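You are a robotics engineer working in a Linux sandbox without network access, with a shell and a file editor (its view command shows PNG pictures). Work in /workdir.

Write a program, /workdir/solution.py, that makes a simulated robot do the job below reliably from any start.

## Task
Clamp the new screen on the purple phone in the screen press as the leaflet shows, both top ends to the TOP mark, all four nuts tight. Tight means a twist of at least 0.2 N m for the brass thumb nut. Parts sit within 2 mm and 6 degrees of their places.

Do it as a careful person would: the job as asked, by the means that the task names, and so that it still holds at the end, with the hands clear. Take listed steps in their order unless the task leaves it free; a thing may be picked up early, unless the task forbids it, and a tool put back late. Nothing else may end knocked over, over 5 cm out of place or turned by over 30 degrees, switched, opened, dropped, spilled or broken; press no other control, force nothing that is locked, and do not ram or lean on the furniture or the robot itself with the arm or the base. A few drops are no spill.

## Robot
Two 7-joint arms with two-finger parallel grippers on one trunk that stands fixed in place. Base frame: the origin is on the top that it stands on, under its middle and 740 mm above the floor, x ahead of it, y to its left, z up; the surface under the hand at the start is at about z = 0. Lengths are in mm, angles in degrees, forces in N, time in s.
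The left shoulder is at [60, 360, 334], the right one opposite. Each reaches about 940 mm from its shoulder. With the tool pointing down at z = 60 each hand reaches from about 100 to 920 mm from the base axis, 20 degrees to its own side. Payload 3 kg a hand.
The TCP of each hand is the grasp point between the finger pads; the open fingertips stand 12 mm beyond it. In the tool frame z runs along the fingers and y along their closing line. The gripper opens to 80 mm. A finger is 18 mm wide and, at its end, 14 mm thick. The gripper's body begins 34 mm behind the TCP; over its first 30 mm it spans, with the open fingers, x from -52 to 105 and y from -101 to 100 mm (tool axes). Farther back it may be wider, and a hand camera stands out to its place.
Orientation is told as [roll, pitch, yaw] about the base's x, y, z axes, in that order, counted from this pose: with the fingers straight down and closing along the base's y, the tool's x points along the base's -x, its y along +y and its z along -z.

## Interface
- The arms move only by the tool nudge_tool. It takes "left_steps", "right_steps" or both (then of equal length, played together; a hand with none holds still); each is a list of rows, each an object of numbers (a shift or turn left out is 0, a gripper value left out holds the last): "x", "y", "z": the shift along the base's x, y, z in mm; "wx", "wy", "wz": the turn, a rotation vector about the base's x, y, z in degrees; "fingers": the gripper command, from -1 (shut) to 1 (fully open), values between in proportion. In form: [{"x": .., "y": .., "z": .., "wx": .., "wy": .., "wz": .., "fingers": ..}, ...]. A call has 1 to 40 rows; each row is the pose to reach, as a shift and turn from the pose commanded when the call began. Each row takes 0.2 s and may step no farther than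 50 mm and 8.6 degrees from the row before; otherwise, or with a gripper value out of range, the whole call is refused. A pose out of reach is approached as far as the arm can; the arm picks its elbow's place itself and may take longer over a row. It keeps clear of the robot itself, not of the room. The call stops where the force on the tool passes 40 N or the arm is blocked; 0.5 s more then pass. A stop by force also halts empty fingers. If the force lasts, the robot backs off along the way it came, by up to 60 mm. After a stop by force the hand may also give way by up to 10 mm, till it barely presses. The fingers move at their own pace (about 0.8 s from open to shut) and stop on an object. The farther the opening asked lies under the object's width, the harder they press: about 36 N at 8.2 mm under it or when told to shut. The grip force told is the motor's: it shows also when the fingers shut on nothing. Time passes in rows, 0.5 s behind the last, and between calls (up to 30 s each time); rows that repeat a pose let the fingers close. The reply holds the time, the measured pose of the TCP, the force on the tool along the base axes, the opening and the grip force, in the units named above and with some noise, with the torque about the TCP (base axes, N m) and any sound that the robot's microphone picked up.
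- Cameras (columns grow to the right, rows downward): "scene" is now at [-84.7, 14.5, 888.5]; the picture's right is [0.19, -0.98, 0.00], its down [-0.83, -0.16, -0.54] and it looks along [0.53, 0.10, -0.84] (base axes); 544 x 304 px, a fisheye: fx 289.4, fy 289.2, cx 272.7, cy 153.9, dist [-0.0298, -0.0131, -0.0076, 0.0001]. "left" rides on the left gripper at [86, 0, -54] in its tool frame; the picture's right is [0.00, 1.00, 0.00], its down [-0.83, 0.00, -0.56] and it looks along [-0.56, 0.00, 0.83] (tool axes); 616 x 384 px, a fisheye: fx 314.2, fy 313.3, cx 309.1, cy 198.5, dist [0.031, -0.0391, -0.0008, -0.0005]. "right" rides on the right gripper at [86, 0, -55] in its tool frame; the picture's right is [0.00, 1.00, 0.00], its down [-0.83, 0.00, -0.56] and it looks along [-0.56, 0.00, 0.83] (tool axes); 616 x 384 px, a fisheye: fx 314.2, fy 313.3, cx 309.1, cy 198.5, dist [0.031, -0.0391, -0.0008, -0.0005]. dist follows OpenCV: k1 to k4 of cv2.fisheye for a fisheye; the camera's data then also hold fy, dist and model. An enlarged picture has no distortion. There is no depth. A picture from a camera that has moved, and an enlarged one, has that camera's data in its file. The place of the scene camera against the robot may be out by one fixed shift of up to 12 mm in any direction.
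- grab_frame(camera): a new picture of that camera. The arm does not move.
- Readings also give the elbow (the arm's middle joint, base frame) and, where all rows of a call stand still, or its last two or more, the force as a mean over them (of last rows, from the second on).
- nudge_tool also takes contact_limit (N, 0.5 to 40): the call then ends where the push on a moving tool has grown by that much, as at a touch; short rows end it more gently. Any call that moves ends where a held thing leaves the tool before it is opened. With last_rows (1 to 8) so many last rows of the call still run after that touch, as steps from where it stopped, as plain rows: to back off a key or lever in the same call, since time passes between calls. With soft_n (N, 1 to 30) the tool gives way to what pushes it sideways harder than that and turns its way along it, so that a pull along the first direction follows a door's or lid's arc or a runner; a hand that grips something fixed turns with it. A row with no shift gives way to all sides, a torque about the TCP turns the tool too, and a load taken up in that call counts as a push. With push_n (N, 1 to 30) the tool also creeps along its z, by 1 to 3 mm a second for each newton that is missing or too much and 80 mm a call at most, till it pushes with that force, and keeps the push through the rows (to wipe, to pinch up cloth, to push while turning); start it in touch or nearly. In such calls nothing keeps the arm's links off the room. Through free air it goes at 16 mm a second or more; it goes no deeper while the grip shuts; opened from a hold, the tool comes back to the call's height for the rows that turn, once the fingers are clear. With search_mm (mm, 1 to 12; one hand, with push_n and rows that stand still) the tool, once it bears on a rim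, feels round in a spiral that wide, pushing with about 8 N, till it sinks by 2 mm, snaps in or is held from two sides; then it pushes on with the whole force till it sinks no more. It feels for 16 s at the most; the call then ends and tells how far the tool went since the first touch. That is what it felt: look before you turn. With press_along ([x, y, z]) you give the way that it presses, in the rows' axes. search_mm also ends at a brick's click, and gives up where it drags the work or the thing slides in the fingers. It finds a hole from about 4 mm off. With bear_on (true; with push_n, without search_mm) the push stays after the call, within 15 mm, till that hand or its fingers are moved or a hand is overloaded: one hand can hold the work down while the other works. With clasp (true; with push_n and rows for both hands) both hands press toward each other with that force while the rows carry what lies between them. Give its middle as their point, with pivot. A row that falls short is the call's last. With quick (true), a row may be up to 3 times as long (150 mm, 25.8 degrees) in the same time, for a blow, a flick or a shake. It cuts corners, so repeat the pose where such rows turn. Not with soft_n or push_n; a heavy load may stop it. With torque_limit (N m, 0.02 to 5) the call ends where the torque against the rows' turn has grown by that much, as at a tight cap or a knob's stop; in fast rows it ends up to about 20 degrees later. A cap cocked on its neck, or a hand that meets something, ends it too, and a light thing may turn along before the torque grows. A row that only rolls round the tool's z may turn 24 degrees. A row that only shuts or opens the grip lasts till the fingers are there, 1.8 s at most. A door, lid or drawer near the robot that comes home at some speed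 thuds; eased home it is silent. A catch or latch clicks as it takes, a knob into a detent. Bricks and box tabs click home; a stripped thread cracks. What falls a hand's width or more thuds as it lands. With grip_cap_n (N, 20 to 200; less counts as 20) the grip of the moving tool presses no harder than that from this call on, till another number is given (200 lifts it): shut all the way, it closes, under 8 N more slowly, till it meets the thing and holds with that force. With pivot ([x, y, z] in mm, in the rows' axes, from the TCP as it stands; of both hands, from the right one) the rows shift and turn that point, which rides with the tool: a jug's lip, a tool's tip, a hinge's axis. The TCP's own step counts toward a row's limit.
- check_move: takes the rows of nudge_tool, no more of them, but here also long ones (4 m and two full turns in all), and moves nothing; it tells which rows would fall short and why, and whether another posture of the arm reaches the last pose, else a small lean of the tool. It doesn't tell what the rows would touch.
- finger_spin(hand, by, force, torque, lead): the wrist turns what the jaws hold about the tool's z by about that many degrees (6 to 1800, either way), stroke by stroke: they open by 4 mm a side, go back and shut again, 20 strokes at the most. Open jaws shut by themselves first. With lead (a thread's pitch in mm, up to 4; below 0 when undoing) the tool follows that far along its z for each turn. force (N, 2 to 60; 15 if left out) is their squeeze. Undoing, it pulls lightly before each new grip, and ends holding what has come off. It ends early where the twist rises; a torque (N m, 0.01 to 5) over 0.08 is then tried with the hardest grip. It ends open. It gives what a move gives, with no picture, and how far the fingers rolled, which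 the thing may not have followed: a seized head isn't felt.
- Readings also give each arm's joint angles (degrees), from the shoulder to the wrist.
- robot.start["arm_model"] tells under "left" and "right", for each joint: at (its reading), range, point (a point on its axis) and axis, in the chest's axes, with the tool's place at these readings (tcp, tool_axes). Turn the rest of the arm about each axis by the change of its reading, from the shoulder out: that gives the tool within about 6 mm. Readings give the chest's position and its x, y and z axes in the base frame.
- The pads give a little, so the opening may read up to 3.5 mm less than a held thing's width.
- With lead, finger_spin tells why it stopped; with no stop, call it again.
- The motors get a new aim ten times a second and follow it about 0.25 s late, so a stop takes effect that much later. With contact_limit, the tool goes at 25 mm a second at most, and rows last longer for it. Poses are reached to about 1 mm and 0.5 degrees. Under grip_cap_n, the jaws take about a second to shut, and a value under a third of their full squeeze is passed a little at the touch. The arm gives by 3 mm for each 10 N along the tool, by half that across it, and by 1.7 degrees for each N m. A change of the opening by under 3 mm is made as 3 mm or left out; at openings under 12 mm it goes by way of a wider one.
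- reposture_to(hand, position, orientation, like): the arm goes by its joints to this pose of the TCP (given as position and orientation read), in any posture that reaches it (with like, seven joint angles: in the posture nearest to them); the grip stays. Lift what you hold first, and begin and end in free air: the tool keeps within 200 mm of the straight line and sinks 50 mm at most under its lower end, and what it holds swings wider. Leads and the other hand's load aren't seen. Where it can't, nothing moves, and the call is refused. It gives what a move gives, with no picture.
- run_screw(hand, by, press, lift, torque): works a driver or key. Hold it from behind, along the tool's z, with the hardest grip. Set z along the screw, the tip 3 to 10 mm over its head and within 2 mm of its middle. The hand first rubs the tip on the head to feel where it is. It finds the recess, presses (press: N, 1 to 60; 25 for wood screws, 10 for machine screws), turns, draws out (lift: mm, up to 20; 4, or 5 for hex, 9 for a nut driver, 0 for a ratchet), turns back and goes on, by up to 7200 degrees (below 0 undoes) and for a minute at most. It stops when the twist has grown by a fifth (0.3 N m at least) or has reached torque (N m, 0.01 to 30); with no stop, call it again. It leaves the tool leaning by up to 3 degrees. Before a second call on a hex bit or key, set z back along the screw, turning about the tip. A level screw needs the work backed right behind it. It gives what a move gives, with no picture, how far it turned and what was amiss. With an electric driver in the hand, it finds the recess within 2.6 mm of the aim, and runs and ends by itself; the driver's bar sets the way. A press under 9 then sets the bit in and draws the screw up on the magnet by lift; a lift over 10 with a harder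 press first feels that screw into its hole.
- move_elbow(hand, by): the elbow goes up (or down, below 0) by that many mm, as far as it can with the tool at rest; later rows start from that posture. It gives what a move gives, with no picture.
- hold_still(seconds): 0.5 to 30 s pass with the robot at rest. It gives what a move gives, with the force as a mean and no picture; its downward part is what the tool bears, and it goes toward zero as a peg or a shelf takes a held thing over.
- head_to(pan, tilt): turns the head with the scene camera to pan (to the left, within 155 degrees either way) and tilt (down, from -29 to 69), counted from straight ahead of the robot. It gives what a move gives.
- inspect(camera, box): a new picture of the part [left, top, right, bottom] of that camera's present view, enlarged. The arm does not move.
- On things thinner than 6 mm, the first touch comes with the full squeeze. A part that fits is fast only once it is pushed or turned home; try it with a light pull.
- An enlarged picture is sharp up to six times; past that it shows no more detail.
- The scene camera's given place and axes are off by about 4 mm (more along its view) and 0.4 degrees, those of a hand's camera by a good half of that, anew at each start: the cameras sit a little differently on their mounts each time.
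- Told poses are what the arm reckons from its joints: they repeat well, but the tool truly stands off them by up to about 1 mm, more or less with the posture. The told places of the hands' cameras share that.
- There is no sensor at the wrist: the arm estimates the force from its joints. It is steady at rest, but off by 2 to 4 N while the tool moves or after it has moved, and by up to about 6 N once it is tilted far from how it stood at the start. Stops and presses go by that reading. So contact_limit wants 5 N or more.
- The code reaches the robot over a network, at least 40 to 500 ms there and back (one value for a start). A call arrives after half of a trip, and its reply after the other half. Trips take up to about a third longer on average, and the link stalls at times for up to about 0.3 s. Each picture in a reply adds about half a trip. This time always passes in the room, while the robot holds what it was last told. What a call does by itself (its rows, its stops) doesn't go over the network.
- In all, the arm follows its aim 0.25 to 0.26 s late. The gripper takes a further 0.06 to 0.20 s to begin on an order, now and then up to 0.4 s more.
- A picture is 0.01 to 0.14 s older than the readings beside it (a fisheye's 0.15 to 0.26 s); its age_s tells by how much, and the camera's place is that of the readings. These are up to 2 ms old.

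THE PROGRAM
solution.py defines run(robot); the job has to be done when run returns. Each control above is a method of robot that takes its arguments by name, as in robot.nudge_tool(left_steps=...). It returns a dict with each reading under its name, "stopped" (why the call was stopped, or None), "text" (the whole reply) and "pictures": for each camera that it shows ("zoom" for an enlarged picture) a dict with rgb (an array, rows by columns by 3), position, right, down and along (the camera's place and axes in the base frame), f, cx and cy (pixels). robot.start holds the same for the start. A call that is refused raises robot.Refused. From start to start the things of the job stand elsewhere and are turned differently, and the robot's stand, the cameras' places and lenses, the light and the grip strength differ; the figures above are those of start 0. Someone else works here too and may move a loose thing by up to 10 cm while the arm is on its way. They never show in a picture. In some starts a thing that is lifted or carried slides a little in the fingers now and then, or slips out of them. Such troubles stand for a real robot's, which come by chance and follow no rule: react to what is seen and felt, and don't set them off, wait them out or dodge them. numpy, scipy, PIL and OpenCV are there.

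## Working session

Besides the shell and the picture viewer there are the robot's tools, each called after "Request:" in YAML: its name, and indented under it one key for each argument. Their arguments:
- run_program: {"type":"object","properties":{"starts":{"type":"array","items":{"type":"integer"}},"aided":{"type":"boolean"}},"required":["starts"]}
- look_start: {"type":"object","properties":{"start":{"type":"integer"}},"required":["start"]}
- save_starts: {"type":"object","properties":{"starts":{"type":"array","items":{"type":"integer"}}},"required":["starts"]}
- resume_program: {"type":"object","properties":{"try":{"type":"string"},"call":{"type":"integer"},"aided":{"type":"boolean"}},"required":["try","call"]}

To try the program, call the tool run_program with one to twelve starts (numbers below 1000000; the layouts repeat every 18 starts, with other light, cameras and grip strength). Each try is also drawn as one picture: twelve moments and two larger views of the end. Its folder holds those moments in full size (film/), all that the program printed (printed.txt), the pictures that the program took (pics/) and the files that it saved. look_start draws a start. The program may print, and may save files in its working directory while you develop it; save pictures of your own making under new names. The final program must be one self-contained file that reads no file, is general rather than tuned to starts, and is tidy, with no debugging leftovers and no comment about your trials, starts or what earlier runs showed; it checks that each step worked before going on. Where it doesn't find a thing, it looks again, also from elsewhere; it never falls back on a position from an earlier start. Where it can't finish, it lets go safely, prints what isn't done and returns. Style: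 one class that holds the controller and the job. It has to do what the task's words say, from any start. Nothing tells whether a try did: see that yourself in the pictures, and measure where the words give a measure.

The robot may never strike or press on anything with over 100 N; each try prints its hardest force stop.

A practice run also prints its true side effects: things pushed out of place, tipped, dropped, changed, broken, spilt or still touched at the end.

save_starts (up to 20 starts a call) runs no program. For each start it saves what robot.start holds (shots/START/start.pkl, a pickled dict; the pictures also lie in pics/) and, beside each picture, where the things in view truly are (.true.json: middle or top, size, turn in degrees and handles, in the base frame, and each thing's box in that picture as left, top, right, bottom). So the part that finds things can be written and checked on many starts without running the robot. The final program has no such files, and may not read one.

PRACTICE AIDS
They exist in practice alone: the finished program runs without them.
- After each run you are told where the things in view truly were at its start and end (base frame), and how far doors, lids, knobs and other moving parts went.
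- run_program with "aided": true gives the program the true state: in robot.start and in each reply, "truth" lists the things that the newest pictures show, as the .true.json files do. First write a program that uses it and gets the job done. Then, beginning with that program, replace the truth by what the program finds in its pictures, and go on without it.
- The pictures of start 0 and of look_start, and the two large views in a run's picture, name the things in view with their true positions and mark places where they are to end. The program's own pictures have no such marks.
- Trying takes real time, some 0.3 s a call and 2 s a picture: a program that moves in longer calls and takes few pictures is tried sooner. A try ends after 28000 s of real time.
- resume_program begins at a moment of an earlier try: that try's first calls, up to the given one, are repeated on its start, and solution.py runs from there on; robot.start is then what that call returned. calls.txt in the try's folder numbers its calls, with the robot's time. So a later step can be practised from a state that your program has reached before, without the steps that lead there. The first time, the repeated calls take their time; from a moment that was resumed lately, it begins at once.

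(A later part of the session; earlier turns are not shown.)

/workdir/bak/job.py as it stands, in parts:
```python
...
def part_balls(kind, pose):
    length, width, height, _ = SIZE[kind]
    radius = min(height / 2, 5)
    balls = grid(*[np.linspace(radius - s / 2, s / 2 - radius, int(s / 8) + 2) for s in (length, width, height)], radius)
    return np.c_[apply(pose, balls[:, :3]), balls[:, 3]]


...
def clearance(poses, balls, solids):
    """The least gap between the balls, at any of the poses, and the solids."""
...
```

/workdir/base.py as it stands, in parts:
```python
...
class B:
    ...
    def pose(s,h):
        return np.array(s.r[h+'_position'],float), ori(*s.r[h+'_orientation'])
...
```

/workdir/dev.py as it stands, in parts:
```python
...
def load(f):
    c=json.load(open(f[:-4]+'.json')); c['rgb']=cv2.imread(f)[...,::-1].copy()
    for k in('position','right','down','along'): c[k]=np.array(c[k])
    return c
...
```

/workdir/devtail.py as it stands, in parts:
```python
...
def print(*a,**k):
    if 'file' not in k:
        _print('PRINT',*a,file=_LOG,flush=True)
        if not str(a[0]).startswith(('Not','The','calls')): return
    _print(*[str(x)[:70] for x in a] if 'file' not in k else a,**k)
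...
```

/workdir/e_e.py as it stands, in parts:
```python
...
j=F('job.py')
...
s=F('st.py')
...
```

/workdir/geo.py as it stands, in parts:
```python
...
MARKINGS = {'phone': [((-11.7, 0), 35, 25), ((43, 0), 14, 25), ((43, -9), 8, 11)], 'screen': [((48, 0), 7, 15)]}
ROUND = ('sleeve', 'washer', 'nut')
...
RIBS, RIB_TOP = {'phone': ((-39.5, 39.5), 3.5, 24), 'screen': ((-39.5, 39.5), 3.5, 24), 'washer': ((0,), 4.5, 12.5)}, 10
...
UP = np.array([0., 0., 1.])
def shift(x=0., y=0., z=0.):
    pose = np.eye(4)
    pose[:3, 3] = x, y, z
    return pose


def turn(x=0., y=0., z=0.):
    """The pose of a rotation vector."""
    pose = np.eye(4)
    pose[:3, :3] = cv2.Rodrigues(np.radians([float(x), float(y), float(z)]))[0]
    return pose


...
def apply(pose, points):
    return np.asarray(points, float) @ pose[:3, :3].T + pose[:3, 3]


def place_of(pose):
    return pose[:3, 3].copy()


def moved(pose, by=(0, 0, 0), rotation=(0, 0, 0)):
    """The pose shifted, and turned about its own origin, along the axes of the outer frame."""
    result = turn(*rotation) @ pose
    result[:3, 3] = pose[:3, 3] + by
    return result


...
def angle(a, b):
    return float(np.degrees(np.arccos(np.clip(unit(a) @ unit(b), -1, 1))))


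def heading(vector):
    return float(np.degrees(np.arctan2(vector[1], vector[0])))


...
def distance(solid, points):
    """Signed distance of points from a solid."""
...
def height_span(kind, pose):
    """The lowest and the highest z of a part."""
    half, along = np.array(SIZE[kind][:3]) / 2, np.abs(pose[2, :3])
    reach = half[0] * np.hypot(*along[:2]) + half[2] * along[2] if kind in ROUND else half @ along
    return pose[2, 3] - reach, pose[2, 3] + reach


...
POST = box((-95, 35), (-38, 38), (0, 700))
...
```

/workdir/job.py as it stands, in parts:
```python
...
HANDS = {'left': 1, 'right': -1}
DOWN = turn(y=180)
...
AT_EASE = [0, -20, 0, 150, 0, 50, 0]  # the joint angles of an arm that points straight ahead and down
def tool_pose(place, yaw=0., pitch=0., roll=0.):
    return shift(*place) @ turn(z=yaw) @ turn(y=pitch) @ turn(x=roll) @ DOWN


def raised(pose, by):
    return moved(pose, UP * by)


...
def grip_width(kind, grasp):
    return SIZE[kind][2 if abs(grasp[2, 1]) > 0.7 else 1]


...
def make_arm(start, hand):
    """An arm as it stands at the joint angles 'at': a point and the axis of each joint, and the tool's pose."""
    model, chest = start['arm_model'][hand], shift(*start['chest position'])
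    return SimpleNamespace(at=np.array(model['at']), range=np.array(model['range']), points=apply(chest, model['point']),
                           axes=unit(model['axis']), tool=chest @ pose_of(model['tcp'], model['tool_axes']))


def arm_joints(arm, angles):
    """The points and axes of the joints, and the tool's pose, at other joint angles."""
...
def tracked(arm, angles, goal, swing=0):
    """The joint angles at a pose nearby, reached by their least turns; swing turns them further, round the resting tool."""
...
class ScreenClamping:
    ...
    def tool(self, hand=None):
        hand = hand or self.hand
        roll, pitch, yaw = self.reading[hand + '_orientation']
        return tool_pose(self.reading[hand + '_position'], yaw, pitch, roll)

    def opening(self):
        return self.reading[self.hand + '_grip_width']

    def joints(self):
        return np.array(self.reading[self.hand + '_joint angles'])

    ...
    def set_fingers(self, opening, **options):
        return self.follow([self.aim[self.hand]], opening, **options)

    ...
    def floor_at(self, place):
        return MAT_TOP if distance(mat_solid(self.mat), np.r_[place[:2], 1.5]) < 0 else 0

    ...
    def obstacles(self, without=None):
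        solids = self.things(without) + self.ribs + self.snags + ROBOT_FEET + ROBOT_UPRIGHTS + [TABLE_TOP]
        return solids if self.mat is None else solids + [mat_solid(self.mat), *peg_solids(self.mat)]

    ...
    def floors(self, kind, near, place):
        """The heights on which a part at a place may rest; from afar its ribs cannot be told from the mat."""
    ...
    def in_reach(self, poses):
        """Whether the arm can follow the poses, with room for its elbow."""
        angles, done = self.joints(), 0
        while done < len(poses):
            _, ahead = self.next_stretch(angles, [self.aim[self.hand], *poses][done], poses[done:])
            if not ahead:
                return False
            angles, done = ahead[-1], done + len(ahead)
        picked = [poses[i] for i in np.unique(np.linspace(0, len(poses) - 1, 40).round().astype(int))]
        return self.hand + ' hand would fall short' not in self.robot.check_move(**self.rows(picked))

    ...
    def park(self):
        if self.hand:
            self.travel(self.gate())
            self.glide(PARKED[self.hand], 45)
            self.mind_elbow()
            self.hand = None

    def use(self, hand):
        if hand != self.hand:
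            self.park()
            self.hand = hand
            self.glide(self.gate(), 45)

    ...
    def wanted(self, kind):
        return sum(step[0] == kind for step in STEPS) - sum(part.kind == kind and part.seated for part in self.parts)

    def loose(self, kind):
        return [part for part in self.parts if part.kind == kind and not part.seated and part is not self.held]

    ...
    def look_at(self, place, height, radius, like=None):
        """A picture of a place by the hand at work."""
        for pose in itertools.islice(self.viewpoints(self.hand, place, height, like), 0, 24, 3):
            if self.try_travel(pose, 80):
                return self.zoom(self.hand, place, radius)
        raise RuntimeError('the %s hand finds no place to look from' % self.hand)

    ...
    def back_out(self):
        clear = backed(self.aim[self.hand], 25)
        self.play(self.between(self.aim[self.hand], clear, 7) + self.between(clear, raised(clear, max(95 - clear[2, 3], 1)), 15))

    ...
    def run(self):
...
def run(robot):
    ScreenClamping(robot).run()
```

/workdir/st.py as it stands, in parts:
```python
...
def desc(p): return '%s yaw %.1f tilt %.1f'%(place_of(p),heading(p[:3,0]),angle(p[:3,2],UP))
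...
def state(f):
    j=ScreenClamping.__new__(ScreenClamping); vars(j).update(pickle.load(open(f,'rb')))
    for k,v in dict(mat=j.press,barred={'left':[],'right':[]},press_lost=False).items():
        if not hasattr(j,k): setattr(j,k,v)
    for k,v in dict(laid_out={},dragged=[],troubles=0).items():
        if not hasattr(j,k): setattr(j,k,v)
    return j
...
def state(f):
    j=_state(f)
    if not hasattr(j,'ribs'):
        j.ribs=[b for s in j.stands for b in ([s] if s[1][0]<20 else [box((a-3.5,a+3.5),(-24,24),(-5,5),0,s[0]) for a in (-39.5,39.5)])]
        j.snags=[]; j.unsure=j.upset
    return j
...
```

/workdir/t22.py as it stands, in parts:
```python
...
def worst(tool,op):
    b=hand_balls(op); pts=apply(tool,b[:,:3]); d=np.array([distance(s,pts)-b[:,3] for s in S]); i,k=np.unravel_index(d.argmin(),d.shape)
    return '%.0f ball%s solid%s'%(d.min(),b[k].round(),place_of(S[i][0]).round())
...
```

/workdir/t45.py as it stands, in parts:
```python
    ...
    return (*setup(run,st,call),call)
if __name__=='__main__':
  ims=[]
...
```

```bash
cd /workdir && for d in runs/022_start*; do echo -n "${d#runs/022_}: "; awk '/^===== (g|install|tighten)/{s=substr($2,1,1); if($0~/nut|tighten/)printf " |"s; if($0~/===== g \[array/)printf " |T"} /^SEAT nut d/{gsub(/\[/," "); gsub(/\]/," "); printf " %.1f",$6} /finger_spin/{printf "s"}' $d/log.txt; echo; done
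```

```text
start10:  |issss 0.1 |issss 0.9 |issss 0.6 |isss 0.9 |t 0.2s |t 0.5s |t 0.2s |t 0.8s
start11:  |isss 1.2 |issss 0.9 |iss 1.8 |issss 0.8 |t 0.8ss |t 0.9s |t 3.0ss 1.0ss |t 0.7s
start12:  |issss 0.9 |issss 0.9 |is 4.6 |issss 0.1 |t 0.1s |t 1.6s 0.5s |t 5.3sss 1.2s |t 0.0s
start13:  |issss 0.2 |issss 1.2 |issss 0.8 |issss 0.4 |t 1.1s |t 0.0s |t 1.1s |t -0.4s
start14: 
start16:  |issss 0.9 |issss 0.5 |is 4.1 |issss 0.6 |t -0.1ss |t 0.0s |t 3.8sss 0.5s |t 0.8ss
start4:  |issss 1.2 |issss 0.9 |is 4.3 |issss 0.1 |t 1.2s |t -0.1s |t 4.6sss 0.1s |t -0.0s
start5: 
start6:  |issss -0.3 |issss 0.8 |issss 0.7 |i
start7:  |issss 0.6 |issss 1.4 |iss 1.4 |isss 1.1 |t 0.9s |t 0.3s |t 2.5ss 0.2s |t 0.9s
start8:  |issss 0.7 |issss 2.3 |issss -0.4 |issss 0.0 |t 0.6s |t 1.9s 1.6s 0.6s |t 0.8s |t 0.3s
start9:  |issss -0.1 |issss 1.0 |is 4.3 |isss 1.5 |t 1.0s |t 0.8s |t 4.5sss 0.5s |t 1.1s
```

```bash
cd /workdir && cat > fake.py <<'E'
"""kinematics-only stand-in for the robot: fake.py SEED PDROP starts..."""
from st import *
import job,sys,glob,collections
class Refused(Exception): pass
class Robot:
    Refused=Refused
    def __init__(s,n):
        s.start=pickle.load(open('shots/%d/start.pkl'%n,'rb')); s.arm={h:make_arm(s.start,h) for h in HANDS}
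        s.q={h:np.array(s.start[h+'_joint angles']) for h in HANDS}; s.aim={h:s.fk(h) for h in HANDS}; s.w={h:80 for h in HANDS}
        s.n=collections.Counter(); s.worst=collections.defaultdict(lambda:-1e9); s.start.update(s.reply())
    def fk(s,h,q=None): return arm_joints(s.arm[h],s.q[h] if q is None else q)[2]
    def reply(s,stopped=None):
        r={'stopped':stopped}
        for h in HANDS:
            p=s.fk(h); r.update({h+'_position':place_of(p).tolist(),h+'_orientation':Rotation.from_matrix((p@DOWN)[:3,:3]).as_euler('xyz',degrees=True).tolist(),h+'_grip_width':s.w[h],h+'_joint angles':s.q[h].tolist()})
        return r
    def go(s,k,real):
        h='left' if 'left_steps' in k else 'right'; q=s.q[h]; a=s.aim[h]; short=False; arm=s.arm[h]; last=np.zeros(6)
        for r in k[h+'_steps']:
            v=np.array([r[x] for x in('x','y','z','wx','wy','wz')])
            if real:
                assert np.linalg.norm((v-last)[:3])<=50.01,'long row'
            n=1 if real else int(max(np.linalg.norm((v-last)[:3])/40,np.linalg.norm((v-last)[3:])/8))+1
            for u in np.linspace(last,v,n+1)[1:]:
                p=moved(a,u[:3],u[3:]); q=np.clip(tracked(arm,q,p),*arm.range.T)
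            last=v; short|=np.linalg.norm(place_of(s.fk(h,q)-p))>3
            if real:
                if 'fingers' in r: s.w[h]=max((r['fingers']+1)*40,s.width())
                P=arm_joints(arm,q)[0]
                for key,val in dict(q3=abs(q[2]),q5=abs(q[4]),ely=abs(P[3][1]),post=-distance(POST,P[3]),wz=-P[4][2]).items(): s.worst[key]=max(s.worst[key],val)
        if real: s.q[h]=q; s.aim[h]=p
        return h,short
    def nudge_tool(s,**k): s.n['nudge']+=1; s.go(k,True); return s.reply()
    def check_move(s,**k):
        s.n['check']+=1; h,short=s.go(k,False); return {h+' hand would fall short':1} if short else {}
    def reposture_to(s,hand,position,orientation,like):
        s.n['repose']+=1; p=tool_pose(position,*orientation[::-1]); q=np.array(like,float)
        if like==AT_EASE: s.n['UNFOLD']+=1
        for _ in range(6): q=tracked(s.arm[hand],q,p)
        s.q[hand]=q; s.aim[hand]=p; return s.reply()
class J(ScreenClamping):
    def zoom(s,*a): return None
    def take_stock(s,*a): return []
    def examine(s,part,like):
        s.look_at(place_of(part.pose),95 if part.kind in ROUND else 120,60,moved(like,rotation=UP*100*s.troubles)); return part
    def sight_again(s,part): s.target=part; return part.pose
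    def pick(s,plan): s.plan=plan; s.robot.n['direct' if plan.direct else 'stage']+=1; s.robot.width=lambda:grip_width(plan.part.kind,plan.grasp)-1; super().pick(plan)
    def sight_in_hand(s,c): pass
    def sight_press(s,*a): return s.press
    def check_washer(s,*a): pass
    def calibrate(s,h): s.use(h); s.press_seen_by[h]=s.press
    def get_bearings(s):
        for s.hand in sorted(HANDS,key=lambda hand:-abs(s.tool(hand)[1,3])): s.park()
        s.calibrate('right'); return True
    def spin(s,seat,height): s.held=None; s.set_fingers(38); s.back_out(); return True
    def sight_seat(s,kind,seat,others,aside=0):
        s.look_at(place_of(s.press@seat),85 if kind in ROUND else 115,110,moved(s.tool(),rotation=UP*aside))
        return np.eye(4) if any(p.kind==kind and np.linalg.norm(place_of(p.pose-s.press@seat))<9 for p in s.parts) else None
    def rest(s,part,place,tilt,yaw):
        k=part.kind; p=turn(z=yaw)@(turn(y=tilt) if k in ROUND else turn(x=tilt))
        part.pose=shift(*place[:2],s.floors(k,True,place)[-1]*(k not in RIBS)+s.floor_at(place)*(k in RIBS)-height_span(k,p)[0])@p
    def set_down(s,target):
        p=s.held; super().set_down(target); t=angle(p.pose[:3,2],UP); k=p.kind
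        if k in MARKINGS: return
        rest=0 if t<({'washer':70,'sleeve':25,'nut':35}.get(k,60)) or k!='nut' and t>(115 if k not in ROUND else 155) else 180 if t>135 and k=='nut' else 90
        s.rest(p,place_of(p.pose),rest,heading(p.pose[:3,2] if k in ROUND else p.pose[:3,0]))
    def drag_out(s,p):
        s.robot.n['drag']+=1; s.robot.width=lambda:0; super().drag_out(p); q=moved(p.pose,s.dragged[-1]/2); s.rest(p,place_of(q),90*round(angle(q[:3,2],UP)/90),heading(q[:3,2] if p.kind in ROUND else q[:3,0]))
    def seat_part(s,seat):
        p=s.held
        if p.kind in ROUND and rng.random()<PDROP*{'nut':1,'washer':.3,'sleeve':.4}[p.kind]:
            while 1:
                place=apply(s.press,(rng.uniform(-220,220),rng.uniform(-140,160),0))
                s.rest(p,place,rng.choice({'nut':(0,90,180),'washer':(0,),'sleeve':(90,)}[p.kind]),rng.uniform(0,360))
                if p.pose[2,3]<30 and clearance([raised(p.pose,.3)],part_balls(p.kind,np.eye(4)),s.obstacles(p))>-.5: break
            s.held=None; s.robot.n['drop']+=1; s.set_fingers(40); LOG.append('drop %s %s'%(p.kind,desc(p.pose))); raise RuntimeError('drop')
        super().seat_part(seat)
def world(n):
    f=[f for r in('027','022','020') for f in sorted(glob.glob('runs/%s_start%d/state_*.pkl'%(r,n)),key=lambda f:int(f.split('_')[-1][:-4]))[1:2]][0]
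    return state(f)
if __name__=='__main__':
  PDROP=float(sys.argv[2])
  for n in map(int,sys.argv[3:]):
    rng=np.random.default_rng(int(sys.argv[1])*100+n); LOG=[]; job.print=lambda t:LOG.append(str(t)); t=time.process_time()
    r=Robot(n); r.width=lambda:0; j=J(r); w=world(n)
    for k in('press','mat','leaflet','parts','ribs'): setattr(j,k,getattr(w,k))
    for kind in('sleeve','washer','nut','bar'):
        while len(j.loose(kind))<j.wanted(kind): p=SimpleNamespace(**vars(j.loose(kind)[0])); p.pose=moved(p.pose,(0,-35*len(j.loose(kind)),0)); j.parts.append(p)
    for p in j.parts:
        if p.kind in RIBS: j.laid_out[p.kind]=p.pose
    j.run()
    T=collections.Counter(l for l in LOG if not l.startswith('drop'))
    print(n,dict(r.n),{k:round(v) for k,v in r.worst.items()},'%.0fs'%(time.process_time()-t),{k[:44]:v for k,v in T.items() if 'clamped' not in k},*([l for l in LOG if l.startswith('drop ')][-1:] if 'Not' in LOG[-1] else []),flush=True)
E
(OMP_NUM_THREADS=1 timeout 550 python fake.py 1 0 0 1 2 3 4 5 6 7 8 > f1.out 2>&1 &) ; OMP_NUM_THREADS=1 timeout 550 python fake.py 1 0 9 10 11 12 13 14 15 16 17 > f2.out 2>&1; sleep 5; cat f1.out f2.out | sed "s/'//g" | cut -c1-260 | tail -30
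```

```text
0 {check: 116, nudge: 224, direct: 17, repose: 6} {q3: 39, q5: 35, ely: 446, post: -132, wz: -222} 35s {}
1 {check: 122, nudge: 230, direct: 17, repose: 16, stage: 1} {q3: 69, q5: 40, ely: 452, post: -117, wz: -220} 36s {}
2 {check: 122, nudge: 234, direct: 17, repose: 8, stage: 1} {q3: 44, q5: 37, ely: 444, post: -128, wz: -196} 41s {}
3 {check: 115, nudge: 221, direct: 17, repose: 9} {q3: 46, q5: 36, ely: 450, post: -99, wz: -221} 38s {}
4 {check: 117, nudge: 229, direct: 17, repose: 11} {q3: 46, q5: 38, ely: 447, post: -110, wz: -198} 38s {}
5 {check: 122, nudge: 237, repose: 19, direct: 17, stage: 1} {q3: 57, q5: 44, ely: 459, post: -95, wz: -198} 42s {}
6 {check: 114, nudge: 217, direct: 17, repose: 14} {q3: 48, q5: 41, ely: 440, post: -97, wz: -221} 31s {}
7 {check: 121, nudge: 234, repose: 20, direct: 17, stage: 1} {q3: 60, q5: 43, ely: 464, post: -90, wz: -218} 39s {}
8 {check: 115, nudge: 220, direct: 17, repose: 9} {q3: 47, q5: 37, ely: 412, post: -126, wz: -221} 33s {}
9 {check: 121, nudge: 232, direct: 17, repose: 5, stage: 1} {q3: 41, q5: 39, ely: 402, post: -121, wz: -210} 39s {}
10 {check: 121, nudge: 231, direct: 17, repose: 6, stage: 1} {q3: 49, q5: 40, ely: 457, post: -156, wz: -223} 41s {}
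11 {check: 122, nudge: 238, direct: 17, repose: 19, stage: 1} {q3: 48, q5: 37, ely: 440, post: -89, wz: -222} 43s {}
12 {check: 196, nudge: 361, direct: 15, repose: 10, stage: 20} {q3: 44, q5: 39, ely: 452, post: -85, wz: -221} 194s {Not done: fit the nut (2), tighten the nut (: 1}
13 {check: 131, nudge: 250, direct: 17, repose: 6, stage: 3} {q3: 41, q5: 36, ely: 403, post: -125, wz: -198} 43s {}
14 {check: 206, nudge: 381, repose: 7, direct: 15, stage: 22} {q3: 49, q5: 36, ely: 393, post: -88, wz: -205} 177s {Not done: fit the nut (2), tighten the nut (: 1}
```

```bash
cd /workdir && ls && wc -l geo.py vis.py job.py solution.py fake.py
```

```text
_res.py
ba.pkl
ba.py
ba2.py
bak
bak2
bak3
base.py
build.py
cal.pkl
cases.py
dev.py
devtail.py
dv.py
e1.py
e_a.py
e_b.py
e_c.py
e_d.py
e_e.py
e_f.py
e_g.py
e_h.py
e_i.py
e_j.py
e_k.py
e_l.py
e_m.py
exp.py
f1.out
f2.out
fake.py
geo.py
job.py
main.py
mk.py
montage.py
pics
pv.py
rep.py
runs
shots
solution.py
st.py
start0
stats.py
stress.py
summ.py
summ2.py
t1.py
t10.py
t11.py
t12.pkl
t12.py
t13.py
t14.py
t15.py
t15_0.pkl
t15_1.pkl
t15b.py
t15c.py
t2.py
t20.py
t21.py
t22.py
t23.py
t24.py
t25.py
t26.py
t27.py
t28.py
t29.py
t3.py
t30.py
t31.py
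t32.py
t33.py
t34.py
t35.py
t36.py
t37.py
t38.py
t39.py
t4.out
t4.py
t40.py
t41.py
t42.pkl
t42.py
t43.py
t44.py
t45.py
t46.py
t47.py
t48.py
t49.py
t5.py
t50.py
t51.py
t52.py
t53.py
t54.py
t6.py
t7.py
t8.py
t9.py
tri.py
v
vis.py
   214 geo.py
   490 vis.py
  1175 job.py
  1881 solution.py
    93 fake.py
  3853 total
```

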